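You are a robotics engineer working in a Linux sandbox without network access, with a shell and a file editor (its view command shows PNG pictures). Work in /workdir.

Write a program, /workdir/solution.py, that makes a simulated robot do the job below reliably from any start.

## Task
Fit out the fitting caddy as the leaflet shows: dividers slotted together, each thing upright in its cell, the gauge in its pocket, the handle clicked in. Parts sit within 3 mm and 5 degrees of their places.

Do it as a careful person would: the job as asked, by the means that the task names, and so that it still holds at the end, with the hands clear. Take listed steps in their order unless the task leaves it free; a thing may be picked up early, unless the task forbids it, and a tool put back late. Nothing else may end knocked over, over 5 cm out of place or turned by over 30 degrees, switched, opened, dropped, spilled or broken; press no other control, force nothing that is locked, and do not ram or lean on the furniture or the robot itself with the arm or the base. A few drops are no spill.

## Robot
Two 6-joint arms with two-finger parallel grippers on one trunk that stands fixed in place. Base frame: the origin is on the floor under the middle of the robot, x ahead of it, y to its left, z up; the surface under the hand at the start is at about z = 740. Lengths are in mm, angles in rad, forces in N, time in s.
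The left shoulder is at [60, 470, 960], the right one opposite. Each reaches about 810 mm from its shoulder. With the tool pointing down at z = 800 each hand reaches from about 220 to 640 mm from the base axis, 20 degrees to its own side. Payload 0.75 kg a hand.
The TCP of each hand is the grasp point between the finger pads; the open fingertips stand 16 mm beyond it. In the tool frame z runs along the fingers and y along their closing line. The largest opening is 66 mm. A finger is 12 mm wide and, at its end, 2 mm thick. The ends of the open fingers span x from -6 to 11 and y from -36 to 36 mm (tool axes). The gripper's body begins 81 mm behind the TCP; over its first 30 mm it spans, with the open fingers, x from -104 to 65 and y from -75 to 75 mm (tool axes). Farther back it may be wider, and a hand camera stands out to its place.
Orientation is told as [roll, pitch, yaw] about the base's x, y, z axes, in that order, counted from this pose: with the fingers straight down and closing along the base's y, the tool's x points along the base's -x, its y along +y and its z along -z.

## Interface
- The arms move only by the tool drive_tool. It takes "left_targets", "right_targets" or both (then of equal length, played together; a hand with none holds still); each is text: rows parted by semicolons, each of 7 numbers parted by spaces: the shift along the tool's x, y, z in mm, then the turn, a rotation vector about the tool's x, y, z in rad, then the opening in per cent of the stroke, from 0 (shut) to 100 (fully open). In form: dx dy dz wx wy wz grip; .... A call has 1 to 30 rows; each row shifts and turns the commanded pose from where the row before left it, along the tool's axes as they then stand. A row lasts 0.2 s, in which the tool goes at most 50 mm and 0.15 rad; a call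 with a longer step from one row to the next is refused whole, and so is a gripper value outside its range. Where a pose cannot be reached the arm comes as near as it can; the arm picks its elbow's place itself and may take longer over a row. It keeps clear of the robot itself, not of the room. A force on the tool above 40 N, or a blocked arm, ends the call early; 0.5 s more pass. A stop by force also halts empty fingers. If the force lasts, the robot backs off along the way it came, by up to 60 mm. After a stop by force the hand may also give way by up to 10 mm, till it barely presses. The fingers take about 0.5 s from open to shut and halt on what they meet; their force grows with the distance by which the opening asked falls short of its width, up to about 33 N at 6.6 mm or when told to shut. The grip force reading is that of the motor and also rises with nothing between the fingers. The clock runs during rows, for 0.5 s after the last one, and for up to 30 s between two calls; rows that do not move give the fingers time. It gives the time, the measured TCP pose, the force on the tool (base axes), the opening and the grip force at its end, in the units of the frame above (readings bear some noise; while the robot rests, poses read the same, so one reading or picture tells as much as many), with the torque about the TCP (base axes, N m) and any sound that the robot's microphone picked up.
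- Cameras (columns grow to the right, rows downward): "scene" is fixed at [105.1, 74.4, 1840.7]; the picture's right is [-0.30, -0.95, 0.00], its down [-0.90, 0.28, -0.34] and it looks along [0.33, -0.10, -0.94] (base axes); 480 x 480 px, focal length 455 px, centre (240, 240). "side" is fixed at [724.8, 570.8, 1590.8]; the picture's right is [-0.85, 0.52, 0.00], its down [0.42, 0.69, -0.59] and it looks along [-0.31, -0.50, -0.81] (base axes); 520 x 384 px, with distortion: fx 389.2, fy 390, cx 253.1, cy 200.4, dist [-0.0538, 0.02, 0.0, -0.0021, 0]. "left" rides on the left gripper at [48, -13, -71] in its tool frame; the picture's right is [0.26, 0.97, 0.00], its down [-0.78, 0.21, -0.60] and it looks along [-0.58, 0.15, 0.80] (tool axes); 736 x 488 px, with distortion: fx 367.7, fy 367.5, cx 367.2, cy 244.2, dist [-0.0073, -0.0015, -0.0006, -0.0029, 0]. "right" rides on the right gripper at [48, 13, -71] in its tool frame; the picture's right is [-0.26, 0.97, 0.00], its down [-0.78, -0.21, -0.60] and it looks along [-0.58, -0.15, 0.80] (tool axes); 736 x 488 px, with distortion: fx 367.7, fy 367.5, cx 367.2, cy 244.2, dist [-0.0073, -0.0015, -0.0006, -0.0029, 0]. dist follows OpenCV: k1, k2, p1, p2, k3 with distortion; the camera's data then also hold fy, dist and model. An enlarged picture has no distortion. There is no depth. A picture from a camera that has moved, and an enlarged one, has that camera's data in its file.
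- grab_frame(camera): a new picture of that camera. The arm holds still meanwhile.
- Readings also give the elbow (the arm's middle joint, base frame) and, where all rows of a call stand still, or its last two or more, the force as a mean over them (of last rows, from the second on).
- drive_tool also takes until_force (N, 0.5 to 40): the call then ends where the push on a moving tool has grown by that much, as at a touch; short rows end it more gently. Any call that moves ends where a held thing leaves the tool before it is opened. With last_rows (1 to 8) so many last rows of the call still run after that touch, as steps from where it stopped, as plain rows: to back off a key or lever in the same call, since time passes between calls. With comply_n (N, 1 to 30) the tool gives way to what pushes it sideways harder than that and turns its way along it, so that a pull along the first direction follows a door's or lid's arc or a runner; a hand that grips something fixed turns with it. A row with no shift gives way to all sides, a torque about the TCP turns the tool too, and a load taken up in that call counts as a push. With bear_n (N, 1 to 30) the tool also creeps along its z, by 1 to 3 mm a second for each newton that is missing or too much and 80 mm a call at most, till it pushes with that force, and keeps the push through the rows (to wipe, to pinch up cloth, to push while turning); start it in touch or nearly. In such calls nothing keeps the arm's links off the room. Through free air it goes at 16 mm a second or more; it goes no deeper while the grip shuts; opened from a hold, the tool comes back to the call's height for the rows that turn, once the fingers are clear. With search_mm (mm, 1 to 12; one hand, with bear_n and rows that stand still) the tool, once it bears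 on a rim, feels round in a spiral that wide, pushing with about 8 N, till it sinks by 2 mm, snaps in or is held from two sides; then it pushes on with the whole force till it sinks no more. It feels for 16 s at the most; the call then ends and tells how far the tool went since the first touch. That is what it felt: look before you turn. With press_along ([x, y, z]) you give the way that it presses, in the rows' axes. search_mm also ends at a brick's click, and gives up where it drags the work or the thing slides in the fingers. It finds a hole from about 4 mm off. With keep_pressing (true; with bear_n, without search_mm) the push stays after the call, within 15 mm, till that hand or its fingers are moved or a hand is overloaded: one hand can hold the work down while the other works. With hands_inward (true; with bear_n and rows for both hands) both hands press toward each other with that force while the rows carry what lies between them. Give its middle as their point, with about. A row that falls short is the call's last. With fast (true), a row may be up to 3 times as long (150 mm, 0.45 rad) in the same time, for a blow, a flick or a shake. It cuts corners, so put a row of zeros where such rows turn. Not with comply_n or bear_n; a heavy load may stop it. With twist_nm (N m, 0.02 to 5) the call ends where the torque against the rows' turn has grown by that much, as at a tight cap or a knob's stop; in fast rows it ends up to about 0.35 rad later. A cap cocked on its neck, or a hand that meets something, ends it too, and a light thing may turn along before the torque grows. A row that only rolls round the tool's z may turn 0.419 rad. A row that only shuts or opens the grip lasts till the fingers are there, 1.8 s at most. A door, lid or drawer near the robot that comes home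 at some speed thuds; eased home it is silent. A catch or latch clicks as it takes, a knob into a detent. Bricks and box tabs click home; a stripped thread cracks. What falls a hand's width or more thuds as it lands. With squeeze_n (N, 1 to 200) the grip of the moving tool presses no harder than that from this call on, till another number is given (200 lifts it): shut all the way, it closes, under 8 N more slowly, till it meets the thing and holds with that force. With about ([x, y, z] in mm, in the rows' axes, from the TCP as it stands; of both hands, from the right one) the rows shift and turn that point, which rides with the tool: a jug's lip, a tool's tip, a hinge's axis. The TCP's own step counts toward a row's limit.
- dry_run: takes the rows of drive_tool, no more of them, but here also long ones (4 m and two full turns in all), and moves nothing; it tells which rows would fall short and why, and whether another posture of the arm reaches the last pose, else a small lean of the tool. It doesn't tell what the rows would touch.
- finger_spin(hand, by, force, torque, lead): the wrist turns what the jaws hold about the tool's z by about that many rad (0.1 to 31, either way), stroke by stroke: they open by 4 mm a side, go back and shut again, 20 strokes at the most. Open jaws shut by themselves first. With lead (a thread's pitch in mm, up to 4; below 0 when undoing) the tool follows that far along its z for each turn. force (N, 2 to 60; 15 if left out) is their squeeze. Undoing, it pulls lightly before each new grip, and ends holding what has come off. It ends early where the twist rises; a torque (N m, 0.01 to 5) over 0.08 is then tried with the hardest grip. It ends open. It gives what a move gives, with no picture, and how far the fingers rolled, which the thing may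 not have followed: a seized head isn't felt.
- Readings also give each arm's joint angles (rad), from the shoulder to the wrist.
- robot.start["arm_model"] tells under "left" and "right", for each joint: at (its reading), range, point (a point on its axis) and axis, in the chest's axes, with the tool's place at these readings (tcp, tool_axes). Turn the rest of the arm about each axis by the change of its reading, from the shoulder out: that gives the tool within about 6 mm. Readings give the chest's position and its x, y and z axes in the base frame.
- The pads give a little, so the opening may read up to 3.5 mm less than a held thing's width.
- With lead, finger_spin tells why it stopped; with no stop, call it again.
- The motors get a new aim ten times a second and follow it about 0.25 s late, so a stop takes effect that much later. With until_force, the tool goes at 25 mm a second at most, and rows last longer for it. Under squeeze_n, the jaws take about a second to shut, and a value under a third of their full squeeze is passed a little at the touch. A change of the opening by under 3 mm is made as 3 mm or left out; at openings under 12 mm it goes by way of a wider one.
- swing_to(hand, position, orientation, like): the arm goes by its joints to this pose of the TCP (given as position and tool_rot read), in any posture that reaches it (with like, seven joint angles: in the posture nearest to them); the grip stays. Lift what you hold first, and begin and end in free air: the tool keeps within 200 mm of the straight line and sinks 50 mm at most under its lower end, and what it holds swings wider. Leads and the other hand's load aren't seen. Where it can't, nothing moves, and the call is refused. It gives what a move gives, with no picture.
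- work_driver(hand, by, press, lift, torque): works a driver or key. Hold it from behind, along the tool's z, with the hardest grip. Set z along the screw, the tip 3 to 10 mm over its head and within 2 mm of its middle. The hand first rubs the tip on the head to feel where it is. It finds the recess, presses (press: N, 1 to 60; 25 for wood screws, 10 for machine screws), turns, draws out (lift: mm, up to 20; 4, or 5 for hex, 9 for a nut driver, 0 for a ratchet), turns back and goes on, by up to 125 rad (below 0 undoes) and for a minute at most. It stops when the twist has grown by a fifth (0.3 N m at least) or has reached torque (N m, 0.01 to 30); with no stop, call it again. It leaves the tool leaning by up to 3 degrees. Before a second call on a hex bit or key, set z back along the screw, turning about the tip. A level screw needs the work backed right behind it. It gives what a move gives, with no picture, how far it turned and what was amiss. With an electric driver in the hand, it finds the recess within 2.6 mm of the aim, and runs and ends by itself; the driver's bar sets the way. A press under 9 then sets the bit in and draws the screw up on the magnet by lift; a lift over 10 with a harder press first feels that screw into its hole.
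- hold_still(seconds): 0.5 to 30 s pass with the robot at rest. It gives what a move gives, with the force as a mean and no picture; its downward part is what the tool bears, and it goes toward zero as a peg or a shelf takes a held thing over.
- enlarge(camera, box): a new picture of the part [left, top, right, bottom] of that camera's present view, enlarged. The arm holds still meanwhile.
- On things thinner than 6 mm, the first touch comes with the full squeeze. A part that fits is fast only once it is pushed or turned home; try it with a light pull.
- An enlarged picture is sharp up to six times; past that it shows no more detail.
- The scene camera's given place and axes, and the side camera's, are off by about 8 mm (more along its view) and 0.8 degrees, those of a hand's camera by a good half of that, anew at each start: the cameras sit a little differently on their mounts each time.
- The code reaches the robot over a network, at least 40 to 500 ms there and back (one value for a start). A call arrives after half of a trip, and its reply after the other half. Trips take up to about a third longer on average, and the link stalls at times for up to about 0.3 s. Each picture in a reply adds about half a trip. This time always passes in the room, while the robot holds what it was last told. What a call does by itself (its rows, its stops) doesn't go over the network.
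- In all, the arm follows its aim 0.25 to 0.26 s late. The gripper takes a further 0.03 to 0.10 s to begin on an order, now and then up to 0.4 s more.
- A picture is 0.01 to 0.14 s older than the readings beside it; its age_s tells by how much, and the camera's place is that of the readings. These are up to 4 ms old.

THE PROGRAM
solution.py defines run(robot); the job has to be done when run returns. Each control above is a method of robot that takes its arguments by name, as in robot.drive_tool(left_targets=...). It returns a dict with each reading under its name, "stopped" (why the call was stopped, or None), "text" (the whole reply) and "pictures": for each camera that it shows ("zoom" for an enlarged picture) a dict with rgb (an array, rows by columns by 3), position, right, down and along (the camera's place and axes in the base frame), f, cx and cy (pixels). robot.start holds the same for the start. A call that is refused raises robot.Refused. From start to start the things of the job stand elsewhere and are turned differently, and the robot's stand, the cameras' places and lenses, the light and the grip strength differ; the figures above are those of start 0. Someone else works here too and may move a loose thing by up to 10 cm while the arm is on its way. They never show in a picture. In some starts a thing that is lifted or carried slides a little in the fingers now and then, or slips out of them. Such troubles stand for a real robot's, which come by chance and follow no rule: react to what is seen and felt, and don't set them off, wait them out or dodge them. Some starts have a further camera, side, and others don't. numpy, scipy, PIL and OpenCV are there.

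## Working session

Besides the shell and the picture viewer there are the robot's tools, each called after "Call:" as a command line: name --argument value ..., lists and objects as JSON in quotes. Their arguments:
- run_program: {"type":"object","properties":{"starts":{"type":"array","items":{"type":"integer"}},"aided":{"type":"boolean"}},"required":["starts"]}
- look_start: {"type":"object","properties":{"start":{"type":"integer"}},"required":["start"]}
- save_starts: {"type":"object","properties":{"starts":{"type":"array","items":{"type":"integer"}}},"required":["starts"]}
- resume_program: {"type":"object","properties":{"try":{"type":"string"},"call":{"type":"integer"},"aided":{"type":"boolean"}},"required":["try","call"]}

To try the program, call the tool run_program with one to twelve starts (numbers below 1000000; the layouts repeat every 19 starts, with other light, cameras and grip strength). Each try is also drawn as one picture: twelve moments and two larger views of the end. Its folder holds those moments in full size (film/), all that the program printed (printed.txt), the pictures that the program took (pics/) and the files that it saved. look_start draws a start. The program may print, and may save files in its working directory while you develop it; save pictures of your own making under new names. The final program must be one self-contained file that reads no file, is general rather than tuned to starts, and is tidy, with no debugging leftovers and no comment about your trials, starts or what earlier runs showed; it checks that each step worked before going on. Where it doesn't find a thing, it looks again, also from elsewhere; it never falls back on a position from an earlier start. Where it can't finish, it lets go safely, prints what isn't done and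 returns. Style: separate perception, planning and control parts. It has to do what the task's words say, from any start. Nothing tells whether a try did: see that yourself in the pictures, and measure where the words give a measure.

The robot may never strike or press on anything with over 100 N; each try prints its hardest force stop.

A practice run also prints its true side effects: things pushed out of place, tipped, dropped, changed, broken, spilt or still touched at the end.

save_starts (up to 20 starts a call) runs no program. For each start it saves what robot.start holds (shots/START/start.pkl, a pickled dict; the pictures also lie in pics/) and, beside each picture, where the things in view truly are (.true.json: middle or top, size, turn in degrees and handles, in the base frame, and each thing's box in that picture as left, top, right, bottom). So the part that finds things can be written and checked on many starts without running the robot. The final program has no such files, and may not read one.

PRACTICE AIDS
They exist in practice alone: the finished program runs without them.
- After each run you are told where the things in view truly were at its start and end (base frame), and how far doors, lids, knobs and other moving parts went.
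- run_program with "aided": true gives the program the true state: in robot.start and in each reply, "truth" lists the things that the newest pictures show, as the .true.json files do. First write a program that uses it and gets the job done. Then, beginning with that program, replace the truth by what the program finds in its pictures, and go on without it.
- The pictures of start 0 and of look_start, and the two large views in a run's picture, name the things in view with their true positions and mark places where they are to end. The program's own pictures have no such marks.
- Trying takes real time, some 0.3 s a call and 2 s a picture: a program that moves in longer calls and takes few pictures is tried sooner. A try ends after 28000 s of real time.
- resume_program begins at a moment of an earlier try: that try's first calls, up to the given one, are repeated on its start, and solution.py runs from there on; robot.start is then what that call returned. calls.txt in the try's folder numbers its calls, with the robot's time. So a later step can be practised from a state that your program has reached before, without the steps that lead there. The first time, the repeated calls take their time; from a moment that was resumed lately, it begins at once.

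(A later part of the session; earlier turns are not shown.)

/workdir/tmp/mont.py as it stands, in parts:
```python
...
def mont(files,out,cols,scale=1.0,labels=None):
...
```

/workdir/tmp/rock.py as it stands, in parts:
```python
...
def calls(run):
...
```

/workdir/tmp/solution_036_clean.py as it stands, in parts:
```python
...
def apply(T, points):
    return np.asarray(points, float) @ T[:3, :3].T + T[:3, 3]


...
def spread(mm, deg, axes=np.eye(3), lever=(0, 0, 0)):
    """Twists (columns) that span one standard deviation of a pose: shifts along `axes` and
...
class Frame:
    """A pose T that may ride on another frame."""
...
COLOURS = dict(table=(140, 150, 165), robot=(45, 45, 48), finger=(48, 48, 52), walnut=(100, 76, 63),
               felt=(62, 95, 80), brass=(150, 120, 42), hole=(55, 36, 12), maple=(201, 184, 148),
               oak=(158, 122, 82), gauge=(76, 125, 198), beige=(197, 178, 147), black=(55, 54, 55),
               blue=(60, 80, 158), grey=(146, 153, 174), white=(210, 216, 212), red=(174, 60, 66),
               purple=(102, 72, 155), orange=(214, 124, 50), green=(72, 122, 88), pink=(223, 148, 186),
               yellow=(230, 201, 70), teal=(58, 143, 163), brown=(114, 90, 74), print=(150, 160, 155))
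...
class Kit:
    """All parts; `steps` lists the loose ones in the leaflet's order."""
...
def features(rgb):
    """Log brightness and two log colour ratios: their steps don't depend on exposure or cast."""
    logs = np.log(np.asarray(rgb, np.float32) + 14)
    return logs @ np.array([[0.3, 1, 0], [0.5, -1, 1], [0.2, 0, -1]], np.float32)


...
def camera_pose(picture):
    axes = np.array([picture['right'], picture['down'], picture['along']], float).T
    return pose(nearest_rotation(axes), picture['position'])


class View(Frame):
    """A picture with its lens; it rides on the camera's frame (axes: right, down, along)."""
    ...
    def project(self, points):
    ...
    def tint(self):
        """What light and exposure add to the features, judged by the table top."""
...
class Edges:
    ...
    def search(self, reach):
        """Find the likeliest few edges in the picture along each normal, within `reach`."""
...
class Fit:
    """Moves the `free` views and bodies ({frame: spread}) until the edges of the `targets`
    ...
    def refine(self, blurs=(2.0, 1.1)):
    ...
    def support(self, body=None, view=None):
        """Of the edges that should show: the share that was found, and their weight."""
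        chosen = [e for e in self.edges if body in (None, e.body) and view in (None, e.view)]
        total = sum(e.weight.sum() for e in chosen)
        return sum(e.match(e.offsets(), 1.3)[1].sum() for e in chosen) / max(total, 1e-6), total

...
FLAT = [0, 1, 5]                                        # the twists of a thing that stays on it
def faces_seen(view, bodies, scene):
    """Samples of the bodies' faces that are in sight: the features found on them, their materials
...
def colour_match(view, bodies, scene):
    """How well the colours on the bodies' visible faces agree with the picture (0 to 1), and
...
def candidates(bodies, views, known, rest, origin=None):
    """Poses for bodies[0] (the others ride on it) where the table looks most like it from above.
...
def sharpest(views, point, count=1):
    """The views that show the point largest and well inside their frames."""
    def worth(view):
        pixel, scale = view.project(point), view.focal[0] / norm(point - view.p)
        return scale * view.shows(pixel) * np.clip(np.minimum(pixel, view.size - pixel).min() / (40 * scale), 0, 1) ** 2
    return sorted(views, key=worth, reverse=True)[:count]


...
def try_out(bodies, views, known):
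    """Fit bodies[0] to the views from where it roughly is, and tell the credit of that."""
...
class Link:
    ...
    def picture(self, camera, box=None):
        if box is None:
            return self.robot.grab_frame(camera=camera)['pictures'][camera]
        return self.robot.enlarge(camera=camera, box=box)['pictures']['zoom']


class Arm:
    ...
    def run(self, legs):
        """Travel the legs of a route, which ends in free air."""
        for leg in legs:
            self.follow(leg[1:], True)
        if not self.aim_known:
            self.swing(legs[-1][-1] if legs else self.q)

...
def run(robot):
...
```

View /workdir/runs/036_start82/pics/012_zoom.png

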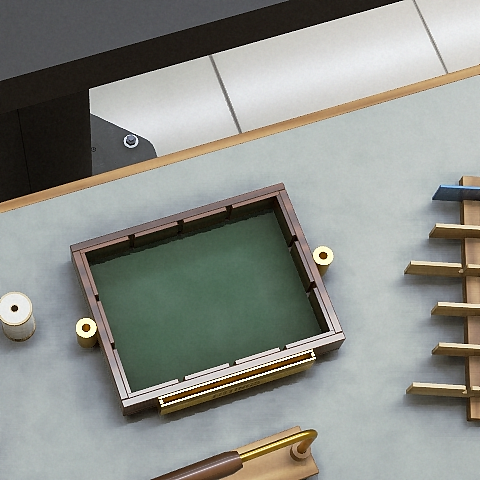

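```bash
cd /workdir; cat > tmp/off.py <<'E'
"""Offline helpers: pictures of any run."""
import sys;sys.path[:0]=['/workdir/lib']
from dbg import *
import glob,json,re
from PIL import Image
def pics(run):
    fs=sorted(glob.glob(f'/workdir/runs/{run}/pics/*.png'),key=lambda f:int(os.path.basename(f).split('_')[0]))
    return fs
def load(f):
    p=json.load(open(f[:-4]+'.json'));p['rgb']=np.array(Image.open(f).convert('RGB'));return p
def overhead(run,k=0):
    fs=[f for f in pics(run) if not os.path.basename(f).startswith('000')]
    i=[i for i,f in enumerate(fs) if f.endswith('scene.png')][k]
    s=load([f for f in pics(run) if f.endswith('000_scene.png')][0]);cam=Frame(camera_pose(s))
    out=[View({**s,**load(fs[i])},cam)]
    for f in fs[i+1:i+9]:
        if f.endswith('zoom.png'): out.append(View(load(f),cam))
    return out
E
cat > tmp/cad.py <<'E'
from off import *
seen={}
for r in sorted(os.listdir('/workdir/runs')):
    if r[:3] in('008','009','027','028','029','031','032','035','036') and not (r[:3]=='032' and int(r.split('start')[1])<20): seen[int(r.split('start')[1])]=r
out={}
for s,r in sorted(seen.items())[int(sys.argv[1])::2]:
    try: V=overhead(r)
    except Exception as e: print(r,e);continue
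    K=Kit();c=K.caddy;res=[]
    for T in candidates([c],V,[],np.eye(4))[:2]:
        c.T=T;res.append((try_out([c],V,[]),c.T))
    away=s%19 in(4,6,16)
    res.sort(key=lambda t:(t[1][0,1]<0)!=away)
    print(r,len(V),'right %.3f wrong %.3f'%(res[0][0],res[1][0]),'WRONG' if res[1][0]>res[0][0] else '',flush=True)
    out[r]=res
pickle.dump(out,open(f'/workdir/tmp/cad{sys.argv[1]}.pkl','wb'))
E
cd tmp; export OMP_NUM_THREADS=1; (python cad.py 0 > c0.txt 2>&1 &) ; time python cad.py 1 > c1.txt 2>&1; sleep 5; cat c0.txt c1.txt
```

```text
008_start20 8 right 0.465 wrong 0.406 
008_start22 8 right 0.589 wrong 0.525 
008_start24 8 right 0.511 wrong 0.434 
008_start26 8 right 0.544 wrong 0.462 
008_start28 8 right 0.378 wrong 0.363 
009_start30 8 right 0.545 wrong 0.472 
009_start32 8 right 0.565 wrong 0.463 
009_start34 8 right 0.590 wrong 0.502 
009_start36 8 right 0.530 wrong 0.443 
031_start38 9 right 0.406 wrong 0.363 
029_start40 9 right 0.368 wrong 0.322 
029_start42 9 right 0.576 wrong 0.487 
028_start44 9 right 0.517 wrong 0.417 
028_start46 9 right 0.636 wrong 0.523 
031_start48 9 right 0.496 wrong 0.410 
031_start50 9 right 0.427 wrong 0.387 
029_start52 9 right 0.594 wrong 0.510 
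031_start54 9 right 0.377 wrong 0.342 
029_start56 9 right 0.382 wrong 0.353 
028_start58 9 right 0.501 wrong 0.420 
032_start60 9 right 0.570 wrong 0.478 
032_start62 9 right 0.573 wrong 0.486 
032_start64 9 right 0.648 wrong 0.537 
032_start66 9 right 0.533 wrong 0.444 
035_start68 9 right 0.594 wrong 0.520 
035_start70 9 right 0.618 wrong 0.496 
035_start72 9 right 0.594 wrong 0.501 
035_start74 9 right 0.402 wrong 0.326 
036_start76 9 right 0.371 wrong 0.339 
036_start78 9 right 0.351 wrong 0.299 
036_start80 9 right 0.403 wrong 0.366 
036_start82 9 right 0.375 wrong 0.380 WRONG
036_start84 9 right 0.368 wrong 0.353 
008_start21 8 right 0.531 wrong 0.457 
008_start23 8 right 0.587 wrong 0.494 
008_start25 8 right 0.413 wrong 0.324 
008_start27 8 right 0.601 wrong 0.515 
009_start29 8 right 0.478 wrong 0.409 
009_start31 8 right 0.396 wrong 0.329 
009_start33 8 right 0.543 wrong 0.474 
009_start35 8 right 0.416 wrong 0.358 
009_start37 8 right 0.464 wrong 0.423 
027_start39 9 right 0.610 wrong 0.545 
027_start41 9 right 0.535 wrong 0.450 
028_start43 9 right 0.594 wrong 0.490 
029_start45 9 right 0.518 wrong 0.451 
031_start47 9 right 0.467 wrong 0.434 
031_start49 9 right 0.618 wrong 0.539 
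031_start51 9 right 0.570 wrong 0.452 
031_start53 9 right 0.620 wrong 0.538 
031_start55 9 right 0.543 wrong 0.443 
035_start57 9 right 0.567 wrong 0.497 
032_start59 9 right 0.552 wrong 0.474 
032_start61 9 right 0.404 wrong 0.357 
029_start63 9 right 0.395 wrong 0.319 
031_start65 9 right 0.381 wrong 0.287 
035_start67 9 right 0.555 wrong 0.461 
035_start69 9 right 0.526 wrong 0.450 
035_start71 9 right 0.549 wrong 0.492 
035_start73 9 right 0.386 wrong 0.325 
035_start75 9 right 0.609 wrong 0.533 
036_start77 9 right 0.535 wrong 0.445 
036_start79 9 right 0.569 wrong 0.494 
036_start81 9 right 0.340 wrong 0.324 
036_start83 9 right 0.343 wrong 0.330 
036_start85 9 right 0.629 wrong 0.557 
real	0m34.341s
user	0m32.866s
sys	0m0.347s
```

```bash
cd /workdir/tmp; cat > cad2.py <<'E'
from off import *
out={**pickle.load(open('cad0.pkl','rb')),**pickle.load(open('cad1.pkl','rb'))}
ims=[]
for r in sorted(out,key=lambda r:out[r][0][0])[:18]+sorted(out,key=lambda r:out[r][0][0])[-2:]:
    V=overhead(r);K=Kit();c=K.caddy;c.T=out[r][0][1]
    ch=sharpest(V,apply(c.T,c.centre),2);f=Fit(ch,[c],[c],{c:spread(1,1)[:,FLAT]}).refine()
    found,mat,nor,_=faces_seen(ch[0],[c],[c])
    txt=' '.join('%s %s'%(m,(np.median(found[k],0)-features(COLOURS[m])).round(2)) for m in('felt','walnut','brass') for k in [(mat==m)&(nor[:,2]>.8)])
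    print(r,'sup %.2f col %.2f'%(f.support(c)[0],colour_match(ch[0],[c],[c])[0]),'tint',ch[0].tint(),txt,ch[0].p.round())
    u=ch[0].project(apply(c.T,c.centre)).astype(int);im=np.pad(ch[0].rgb,[[200,200],[200,200],[0,0]])[u[1]+50:u[1]+350,u[0]+40:u[0]+360,::-1].copy()
    cv2.putText(im,r,(3,14),0,.5,(0,255,255));ims.append(im)
mont(ims,'a.png',5,1)
E
OMP_NUM_THREADS=1 python cad2.py
```

```text
036_start81 sup 0.24 col 0.45 tint [-0.04  0.01  0.06] felt [-0.08  0.12 -0.09] walnut [ 0.22 -0.19 -0.24] brass [ 0.4  -0.16 -0.8 ] [ 605.  -44. 1912.]
036_start83 sup 0.24 col 0.46 tint [-0.02  0.01  0.02] felt [-0.04  0.13 -0.07] walnut [ 0.19 -0.18 -0.22] brass [ 0.31 -0.15 -0.79] [ 638.  133. 2219.]
036_start78 sup 0.29 col 0.38 tint [ 0.06 -0.    0.02] felt [-0.03  0.1  -0.16] walnut [ 0.41 -0.18 -0.26] brass [ 0.52 -0.17 -0.77] [ 589.   14. 1880.]
036_start84 sup 0.30 col 0.48 tint [ 0.04 -0.02  0.01] felt [-0.02  0.12 -0.1 ] walnut [ 0.4  -0.15 -0.21] brass [ 0.56 -0.16 -0.74] [ 588.  153. 1857.]
029_start40 sup 0.27 col 0.47 tint [ 0.15 -0.01  0.07] felt [-0.05  0.12 -0.09] walnut [ 0.35 -0.16 -0.25] brass [ 0.56 -0.19 -0.84] [ 590.   59. 1878.]
036_start76 sup 0.30 col 0.44 tint [ 0.08 -0.08 -0.01] felt [-0.1   0.13 -0.07] walnut [ 0.36 -0.16 -0.23] brass [ 0.55 -0.12 -0.74] [ 576. -181. 2226.]
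036_start82 sup 0.30 col 0.46 tint [0.17 0.02 0.09] felt [-0.11  0.11 -0.08] walnut [ 0.29 -0.17 -0.23] brass [ 0.25 -0.19 -0.84] [ 758. -110. 1819.]
031_start54 sup 0.29 col 0.41 tint [0.1  0.02 0.07] felt [-0.07  0.12 -0.11] walnut [ 0.42 -0.19 -0.26] brass [ 0.55 -0.2  -0.77] [ 672. -151. 2198.]
008_start28 sup 0.27 col 0.53 tint [-0.14  0.02  0.02] felt [-0.02  0.13  0.  ] walnut [ 0.36 -0.17 -0.18] brass [ 0.75 -0.17 -0.69] [ 547.  -33. 1887.]
031_start65 sup 0.25 col 0.59 tint [-0.08  0.07  0.02] felt [-0.02  0.13 -0.  ] walnut [ 0.28 -0.15 -0.15] brass [ 0.64 -0.16 -0.55] [ 504.  -83. 1904.]
029_start56 sup 0.29 col 0.51 tint [-0.14 -0.01 -0.05] felt [ 0.    0.14 -0.  ] walnut [ 0.47 -0.17 -0.21] brass [ 0.74 -0.18 -0.66] [ 564.  -58. 1863.]
035_start73 sup 0.28 col 0.56 tint [-0.09  0.   -0.06] felt [ 0.06  0.13 -0.02] walnut [ 0.37 -0.14 -0.18] brass [ 0.41 -0.14 -0.46] [ 564.  178. 1867.]
029_start63 sup 0.32 col 0.49 tint [ 0.04 -0.03  0.02] felt [-0.1   0.13 -0.05] walnut [ 0.24 -0.14 -0.22] brass [ 0.01 -0.07 -0.68] [ 658.  240. 1824.]
009_start31 sup 0.34 col 0.50 tint [0.11 0.02 0.03] felt [-0.07  0.13 -0.05] walnut [ 0.41 -0.19 -0.22] brass [ 0.5  -0.2  -0.62] [ 720.  -37. 1878.]
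035_start74 sup 0.31 col 0.49 tint [-0.04  0.03  0.05] felt [-0.08  0.12 -0.05] walnut [ 0.37 -0.17 -0.22] brass [ 0.58 -0.18 -0.73] [ 705.   85. 2243.]
036_start80 sup 0.32 col 0.51 tint [0.02 0.02 0.04] felt [-0.07  0.12 -0.02] walnut [ 0.2  -0.14 -0.17] brass [ 0.04 -0.16 -0.51] [ 751.  120. 1860.]
032_start61 sup 0.34 col 0.46 tint [-0.1  -0.02 -0.02] felt [-0.07  0.14 -0.02] walnut [ 0.38 -0.17 -0.22] brass [ 0.54 -0.13 -0.57] [ 700. -138. 2222.]
031_start38 sup 0.31 col 0.54 tint [-0.1   0.09  0.1 ] felt [ 0.01  0.13 -0.01] walnut [ 0.4  -0.15 -0.17] brass [ 0.58 -0.19 -0.5 ] [ 696. -170. 1840.]
028_start46 sup 0.60 col 0.67 tint [-0.24  0.06  0.05] felt [ 0.02  0.12 -0.01] walnut [ 0.06 -0.05  0.  ] brass [ 0.11  0.   -0.24] [ 110.  232. 2164.]
032_start64 sup 0.60 col 0.69 tint [-0.29  0.01 -0.08] felt [-0.01  0.13  0.01] walnut [ 0.03 -0.03  0.02] brass [ 0.08 -0.01 -0.17] [  54.   83. 2182.]
```

View /workdir/tmp/a.png

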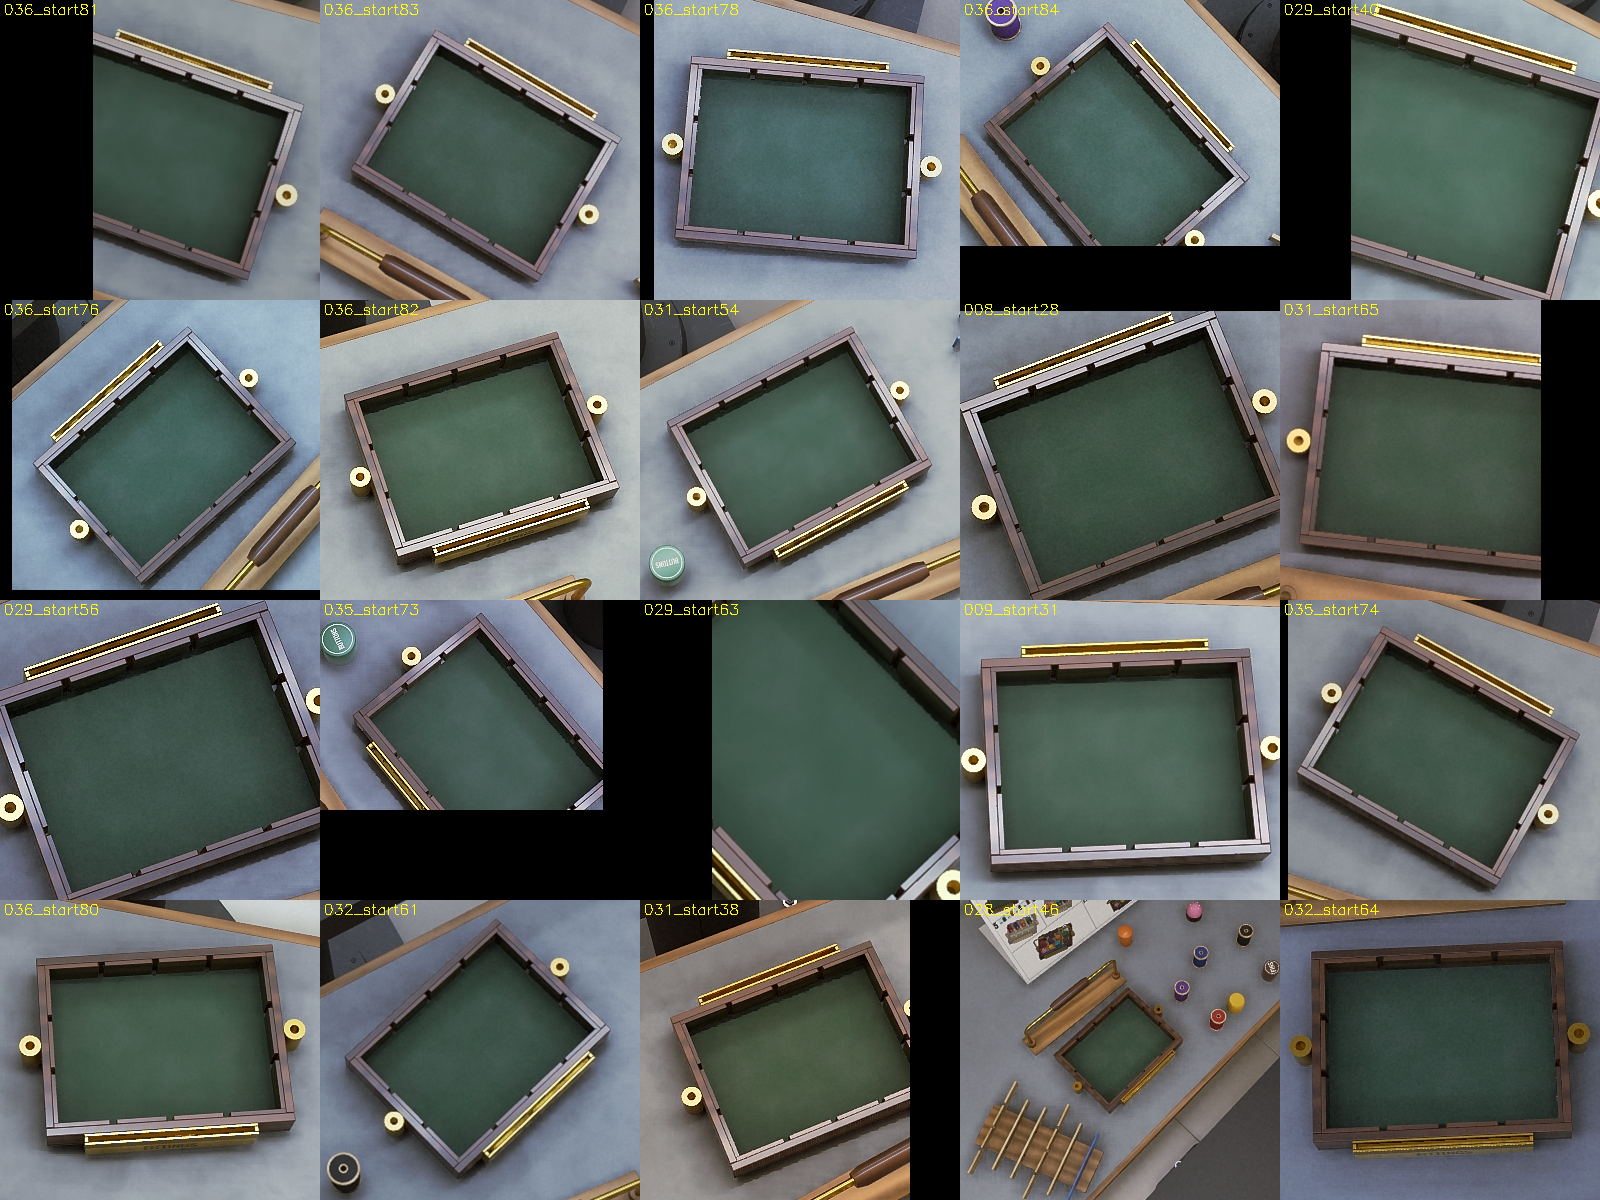

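```bash
cd /workdir/tmp; cat mont.py; cat > seq.py <<'E'
"""montage of pictures of a run: seq.py RUN from to (index in list) [step]"""
from off import *
r=sys.argv[1];fs=pics(r);calls=[l.split() for l in open(f'/workdir/runs/{r}/calls.txt')]
pc=[c for c in calls if c[-1] in('grab_frame','enlarge')];fs=[f for f in fs if not os.path.basename(f).startswith('000')]
assert len(pc)==len(fs),(len(pc),len(fs))
a,b=float(sys.argv[2]),float(sys.argv[3]);ims=[];skip=0
for c,f in zip(pc,fs):
    if f.endswith('scene.png'): skip=8;ov=json.load(open(f[:-4]+'.json'))['position']
    elif f.endswith('zoom.png') and json.load(open(f[:-4]+'.json'))['position'][2]>1600: 
        if len(sys.argv)<6: continue
    if a<=float(c[1])<=b:
        im=cv2.imread(f);im=(255*(im/255.)**.75).astype(np.uint8);im=cv2.resize(im,(736,488));cv2.putText(im,'c%s t%s %s'%(c[0],c[1],os.path.basename(f)),(5,30),0,1,(0,255,255),2);ims.append(im)
n=int(sys.argv[4]) if len(sys.argv)>4 else 4
print(len(ims));mont(ims,'a.png',n,1800/736/n)
E
python seq.py 036_start76 1330 1700 5; grep -n -A400 ' 13[3-9][0-9]\.' ../runs/036_start76/calls.txt | tail -1
```

```text
import sys,cv2,numpy as np
def mont(files,out,cols,scale=1.0,labels=None):
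    ims=[]
    for i,f in enumerate(files):
        im=cv2.imread(f) if isinstance(f,str) else f
        if im is None: continue
        im=cv2.resize(im,None,fx=scale,fy=scale,interpolation=cv2.INTER_CUBIC if scale>1 else cv2.INTER_AREA)
        if labels: cv2.putText(im,str(labels[i]),(5,22),0,0.7,(0,0,255),2)
        ims.append(im)
    h=max(i.shape[0] for i in ims); w=max(i.shape[1] for i in ims)
    rows=(len(ims)+cols-1)//cols
    M=np.zeros((rows*h,cols*w,3),np.uint8)
    for k,im in enumerate(ims):
        M[k//cols*h:k//cols*h+im.shape[0],k%cols*w:k%cols*w+im.shape[1]]=im
    cv2.imwrite(out,M)
if __name__=='__main__':
    mont(sys.argv[4:],sys.argv[1],int(sys.argv[2]),float(sys.argv[3]),labels=[str(i) for i in range(len(sys.argv)-4)])
47
844-844 1712.1 s drive_tool
```

View /workdir/tmp/a.png

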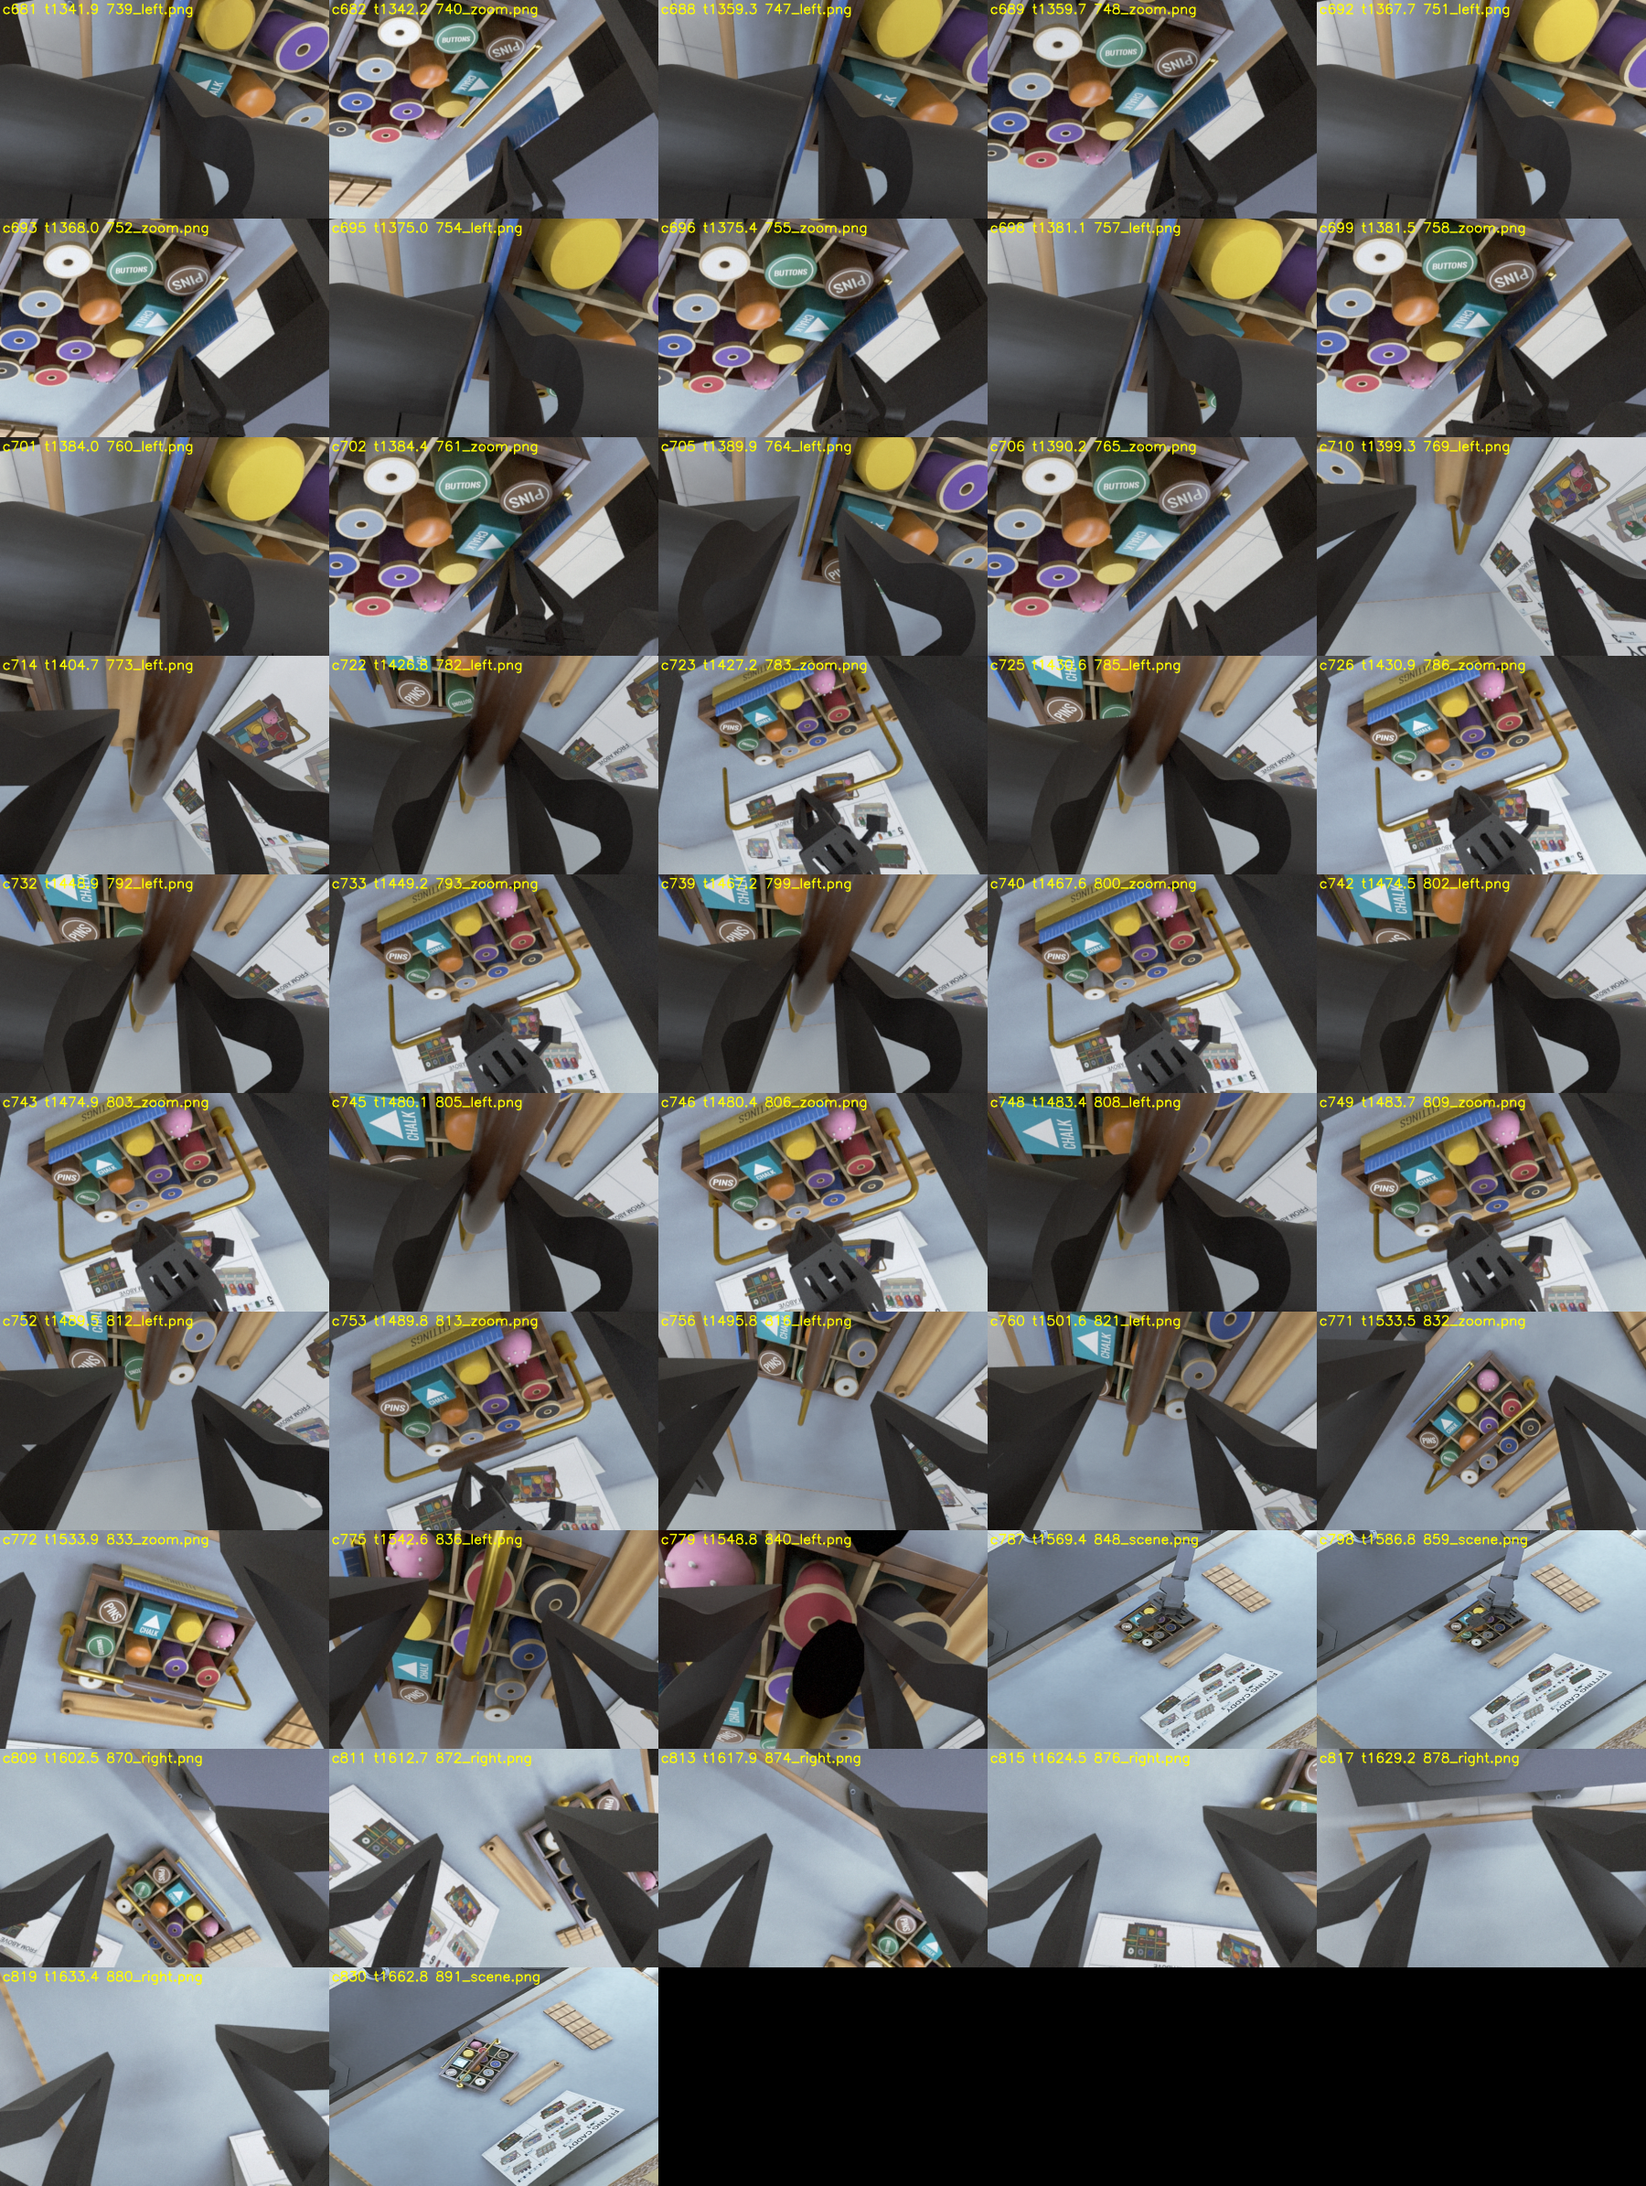

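```bash
cd /workdir/tmp; grep -h -A20 INSPECT ../runs/035_*/printed.txt ../runs/032_start[56]?/printed.txt ../runs/031_*/printed.txt | grep -E '^   [a-z]' | grep -vE 'divider|handle|gauge|press' | python -c "
import sys,re,numpy as np
d=[]
for l in sys.stdin:
    m=re.search(r'\[(.*)\]',l)
    if not m or 'found' in l: continue
    v=np.array(m[1].split(),float);d.append((np.hypot(*v[:2]),l.strip()))
d.sort(reverse=True);print(len(d),np.percentile([x[0] for x in d],[50,90,99]))
for x in d[:25]: print('%.1f'%x[0],x[1])
"; python seq.py 036_start81 1560 2000 6
```

```text
624 [0.80622577 1.41421356 2.02484567]
7.8 black reel       0.64  214 [ 7.4  2.4  0.   0.   0.  -0. ] NOT IN PLACE
2.5 needle case      0.38   77 [ 0.9  2.3  0.   0.   0.  -0. ] NOT IN PLACE
2.1 needle case      0.31   66 [ 2.1  0.3  0.   0.   0.  -0. ]
2.1 needle case      0.41   57 [ 2.1 -0.   0.   0.   0.  -0. ]
2.1 needle case      0.34   80 [ 2.1 -0.   0.   0.   0.  -0. ]
2.0 white reel       0.37  190 [0.7 1.9 0.  0.  0.  0. ]
2.0 white reel       0.36  147 [ 0.7  1.9  0.   0.   0.  -0. ]
2.0 chalk box        0.30   66 [-0.7  1.9  0.   0.   0.  -1.1]
2.0 needle case      0.38   56 [ 1.2  1.6  0.   0.   0.  -0. ]
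2.0 needle case      0.42   76 [ 1.9 -0.5  0.   0.   0.   0. ]
1.8 needle case      0.32   64 [ 1.4  1.2  0.   0.   0.  -0. ]
1.8 chalk box        0.33   74 [1.8 0.1 0.  0.  0.  0.5]
1.8 pin pot          0.52  208 [-1.   1.5  0.   0.   0.  -0. ]
1.8 grey reel        0.56  205 [ 1.  -1.5  0.   0.   0.   0. ]
1.8 needle case      0.39   77 [ 1.6  0.8  0.   0.   0.  -0. ]
1.7 pin pot          0.54  221 [-0.9  1.5  0.   0.   0.  -0. ]
1.7 grey reel        0.59  125 [ 0.9 -1.5  0.   0.   0.  -0. ]
1.7 chalk box        0.30   73 [-0.7  1.6  0.   0.   0.  -1.3]
1.7 red reel         0.59  221 [ 1.7 -0.2  0.   0.   0.  -0. ]
1.7 red reel         0.59  181 [ 1.7 -0.2  0.   0.   0.   0. ]
1.7 pincushion       0.54  156 [ 1.6  0.6  0.   0.   0.  -0. ]
1.7 blue reel        0.57  151 [-1.6 -0.6  0.   0.   0.  -0. ]
1.7 chalk box        0.36   78 [ 1.7 -0.   0.   0.   0.   0.4]
1.7 pincushion       0.47  127 [ 1.6 -0.5  0.   0.   0.  -0. ]
1.7 pincushion       0.54  150 [ 1.5  0.7  0.   0.   0.  -0. ]
47
```

View /workdir/tmp/a.png

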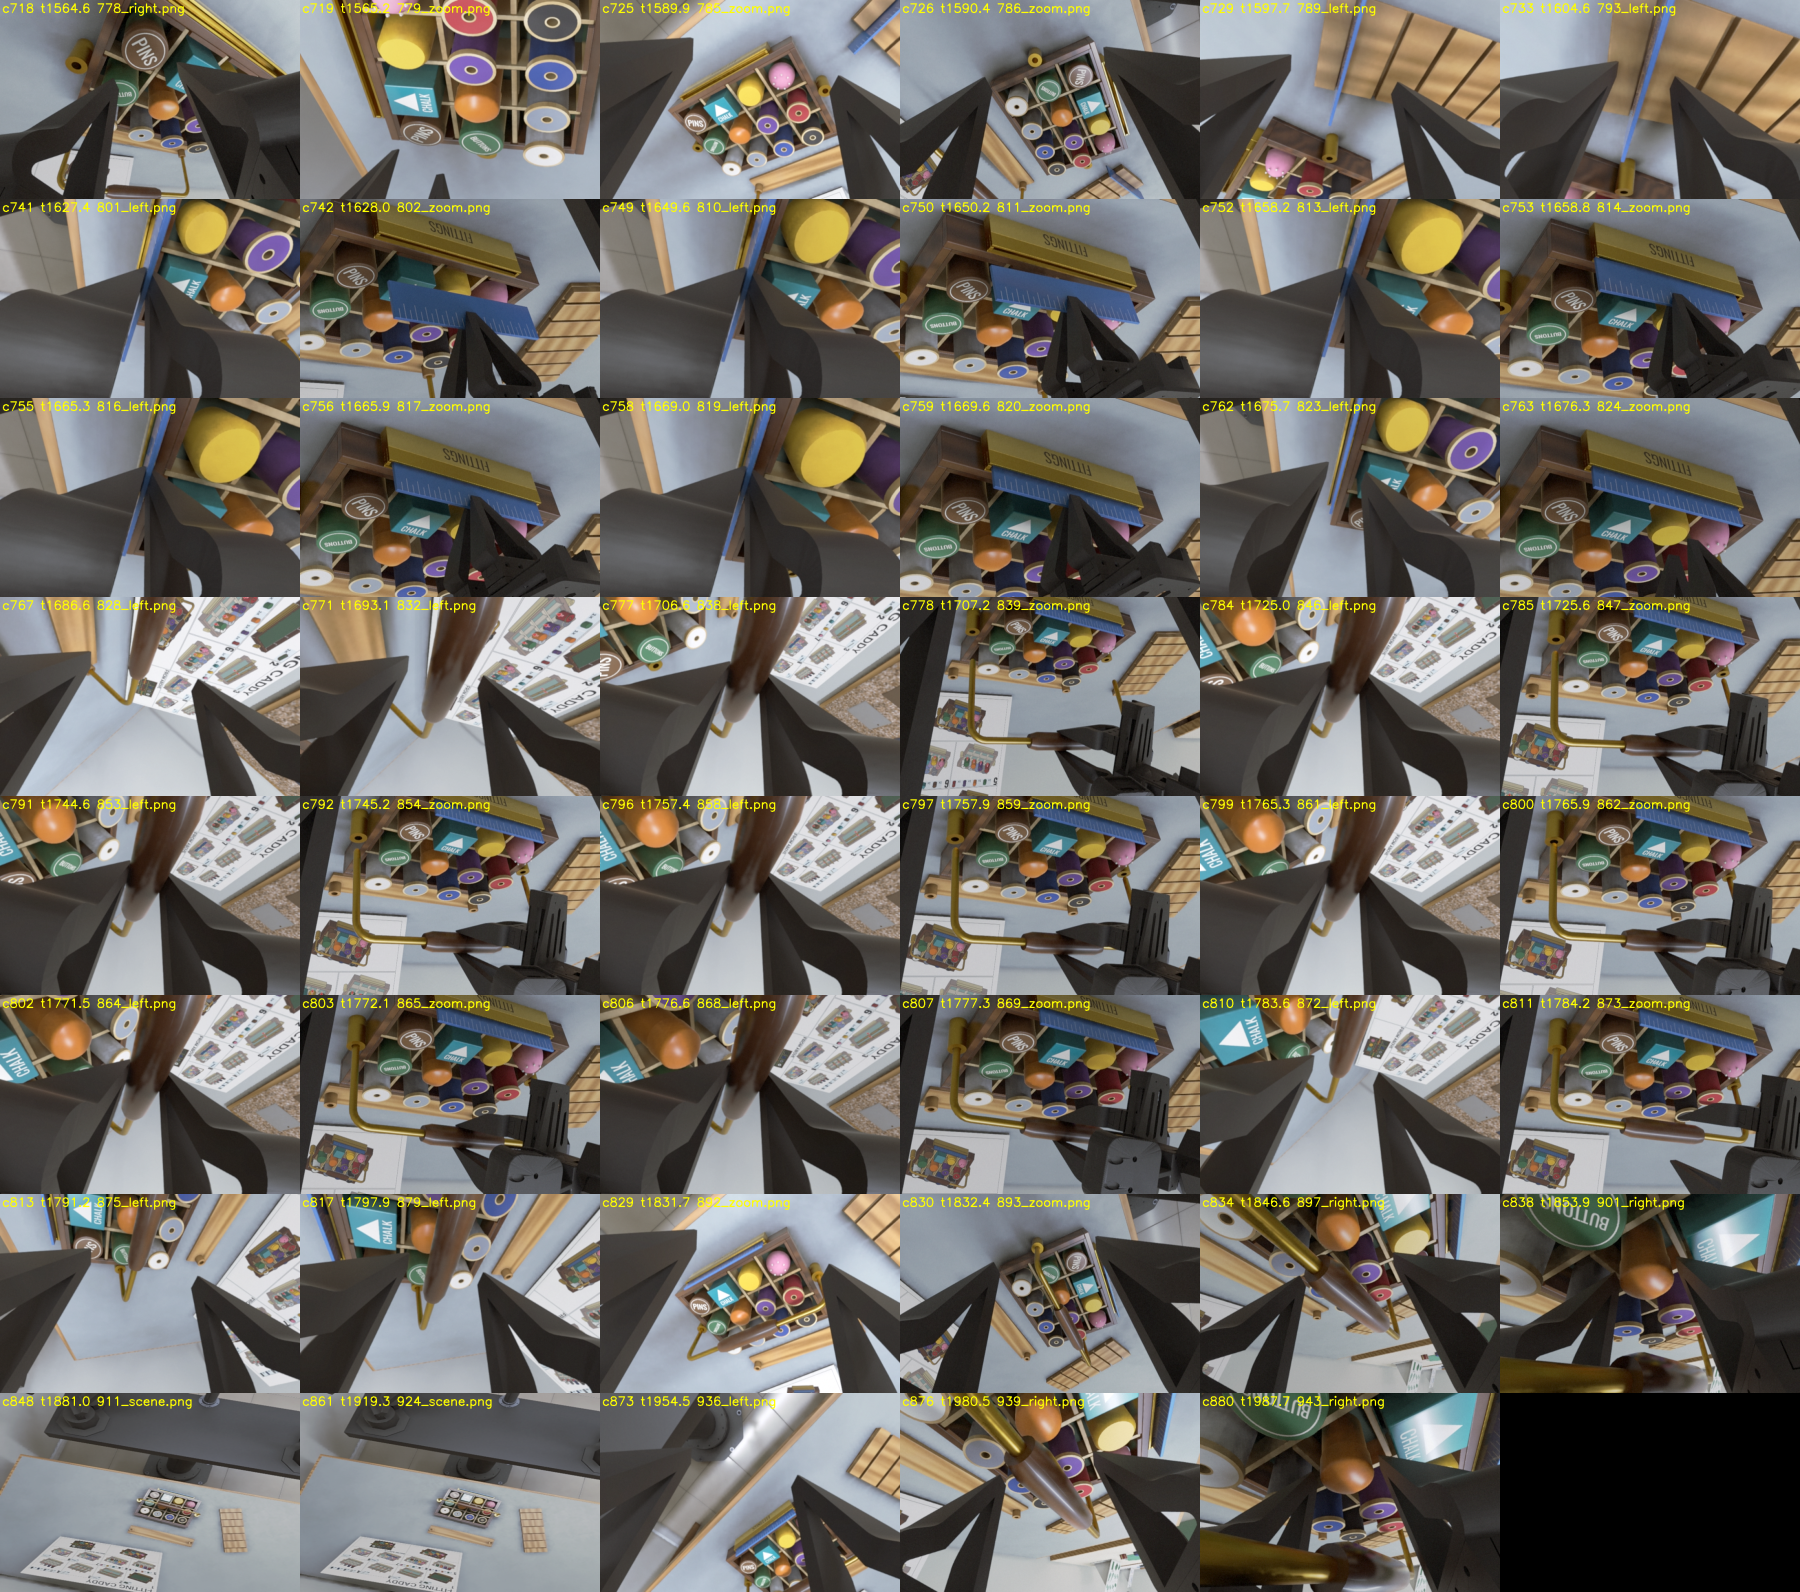

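```bash
cd /workdir/tmp; python seq.py 036_start85 1130 1640 6; awk '$2>1150 && $2<1620' ../runs/036_start85/calls.txt | grep -v enlarge | awk '{printf "%s:%s:%s ", $1,$2,substr($4,1,2)}'
```

```text
66
631:1151.1:dr 632:1152.8:dr 633:1154.4:dr 634:1154.5:gr 635:1156.9:dr 636:1159.7:dr 637:1161.7:dr 638:1165.5:dr 639:1167.4:dr 640:1167.6:gr 642:1170.5:dr 643:1172.0:dr 644:1173.4:dr 645:1174.9:dr 646:1175.0:gr 648:1179.3:dr 649:1182.7:dr 650:1184.0:dr 651:1184.1:gr 653:1186.6:dr 654:1189.5:dr 655:1189.6:gr 658:1203.3:dr 659:1207.5:dr 660:1209.4:dr 661:1209.5:gr 662:1211.3:dr 663:1212.9:dr 664:1214.6:dr 665:1214.7:gr 666:1217.0:dr 667:1219.9:dr 668:1221.8:dr 669:1225.5:dr 670:1227.3:dr 671:1229.4:dr 672:1229.6:gr 674:1231.8:dr 675:1233.2:dr 676:1234.7:dr 677:1236.1:dr 678:1236.2:gr 680:1238.6:dr 681:1238.8:gr 683:1241.5:dr 684:1244.2:dr 685:1244.3:gr 688:1249.2:dr 689:1254.2:dr 690:1259.1:dr 691:1259.2:gr 692:1261.1:dr 693:1262.8:dr 694:1264.4:dr 695:1267.6:dr 696:1270.9:dr 697:1271.0:gr 698:1273.6:dr 699:1276.4:dr 700:1279.4:dr 701:1280.9:dr 702:1283.2:dr 703:1288.5:dr 704:1289.4:sw 705:1292.8:dr 706:1296.3:dr 707:1296.5:gr 716:1301.5:dr 717:1304.9:dr 719:1326.6:dr 720:1328.4:dr 721:1328.5:gr 722:1331.6:dr 723:1333.0:dr 724:1334.4:dr 725:1334.6:gr 726:1337.3:dr 727:1340.2:dr 728:1342.7:dr 729:1349.2:dr 730:1353.7:dr 731:1355.5:dr 732:1355.7:gr 733:1355.9:gr 734:1358.5:dr 735:1360.1:dr 736:1361.9:dr 737:1362.0:gr 738:1362.2:gr 739:1366.2:dr 740:1366.4:gr 741:1366.6:gr 742:1369.8:dr 743:1371.3:dr 744:1374.1:dr 745:1376.6:dr 746:1378.3:dr 747:1380.1:dr 748:1382.2:dr 749:1384.3:dr 750:1391.0:dr 751:1392.4:dr 752:1394.2:dr 753:1395.1:sw 754:1398.5:dr 755:1398.8:gr 764:1403.9:dr 765:1409.6:dr 766:1411.8:dr 767:1413.7:dr 768:1415.1:dr 769:1418.0:dr 770:1421.4:dr 771:1427.0:dr 772:1428.1:dr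 773:1431.2:dr 774:1434.6:dr 775:1436.7:dr 776:1437.5:sw 777:1441.0:dr 778:1441.1:gr 787:1446.2:dr 788:1449.8:dr 790:1475.8:dr 791:1477.6:dr 792:1477.8:gr 793:1479.7:dr 794:1481.3:dr 795:1483.0:dr 796:1483.1:gr 797:1485.5:dr 798:1488.4:dr 799:1490.3:dr 800:1492.5:dr 801:1494.4:dr 802:1498.6:dr 803:1498.8:gr 805:1500.9:dr 806:1502.4:dr 807:1503.8:dr 808:1505.2:dr 809:1505.4:gr 811:1507.9:dr 812:1508.0:gr 814:1510.6:dr 815:1513.4:dr 816:1513.5:gr 819:1517.8:dr 820:1522.9:dr 821:1527.8:dr 822:1529.7:dr 823:1529.8:gr 824:1531.7:dr 825:1533.3:dr 826:1535.0:dr 827:1535.1:gr 828:1537.5:dr 829:1540.4:dr 830:1542.4:dr 831:1545.4:dr 832:1547.3:dr 833:1552.2:dr 834:1552.3:gr 836:1555.5:dr 837:1556.9:dr 838:1558.3:dr 839:1559.8:dr 840:1559.9:gr 842:1564.3:dr 843:1565.6:dr 844:1565.7:gr 846:1568.1:dr 847:1571.3:dr 848:1574.6:dr 849:1576.1:dr 850:1576.2:gr 852:1578.8:dr 853:1581.5:dr 854:1581.6:gr 857:1589.5:dr 858:1591.3:dr 859:1591.5:gr 860:1593.2:dr 861:1594.9:dr 862:1596.5:dr 863:1596.7:gr 864:1599.0:dr 865:1601.9:dr 866:1603.8:dr 867:1608.2:dr 868:1610.3:dr 869:1616.5:dr 870:1618.4:dr 
```

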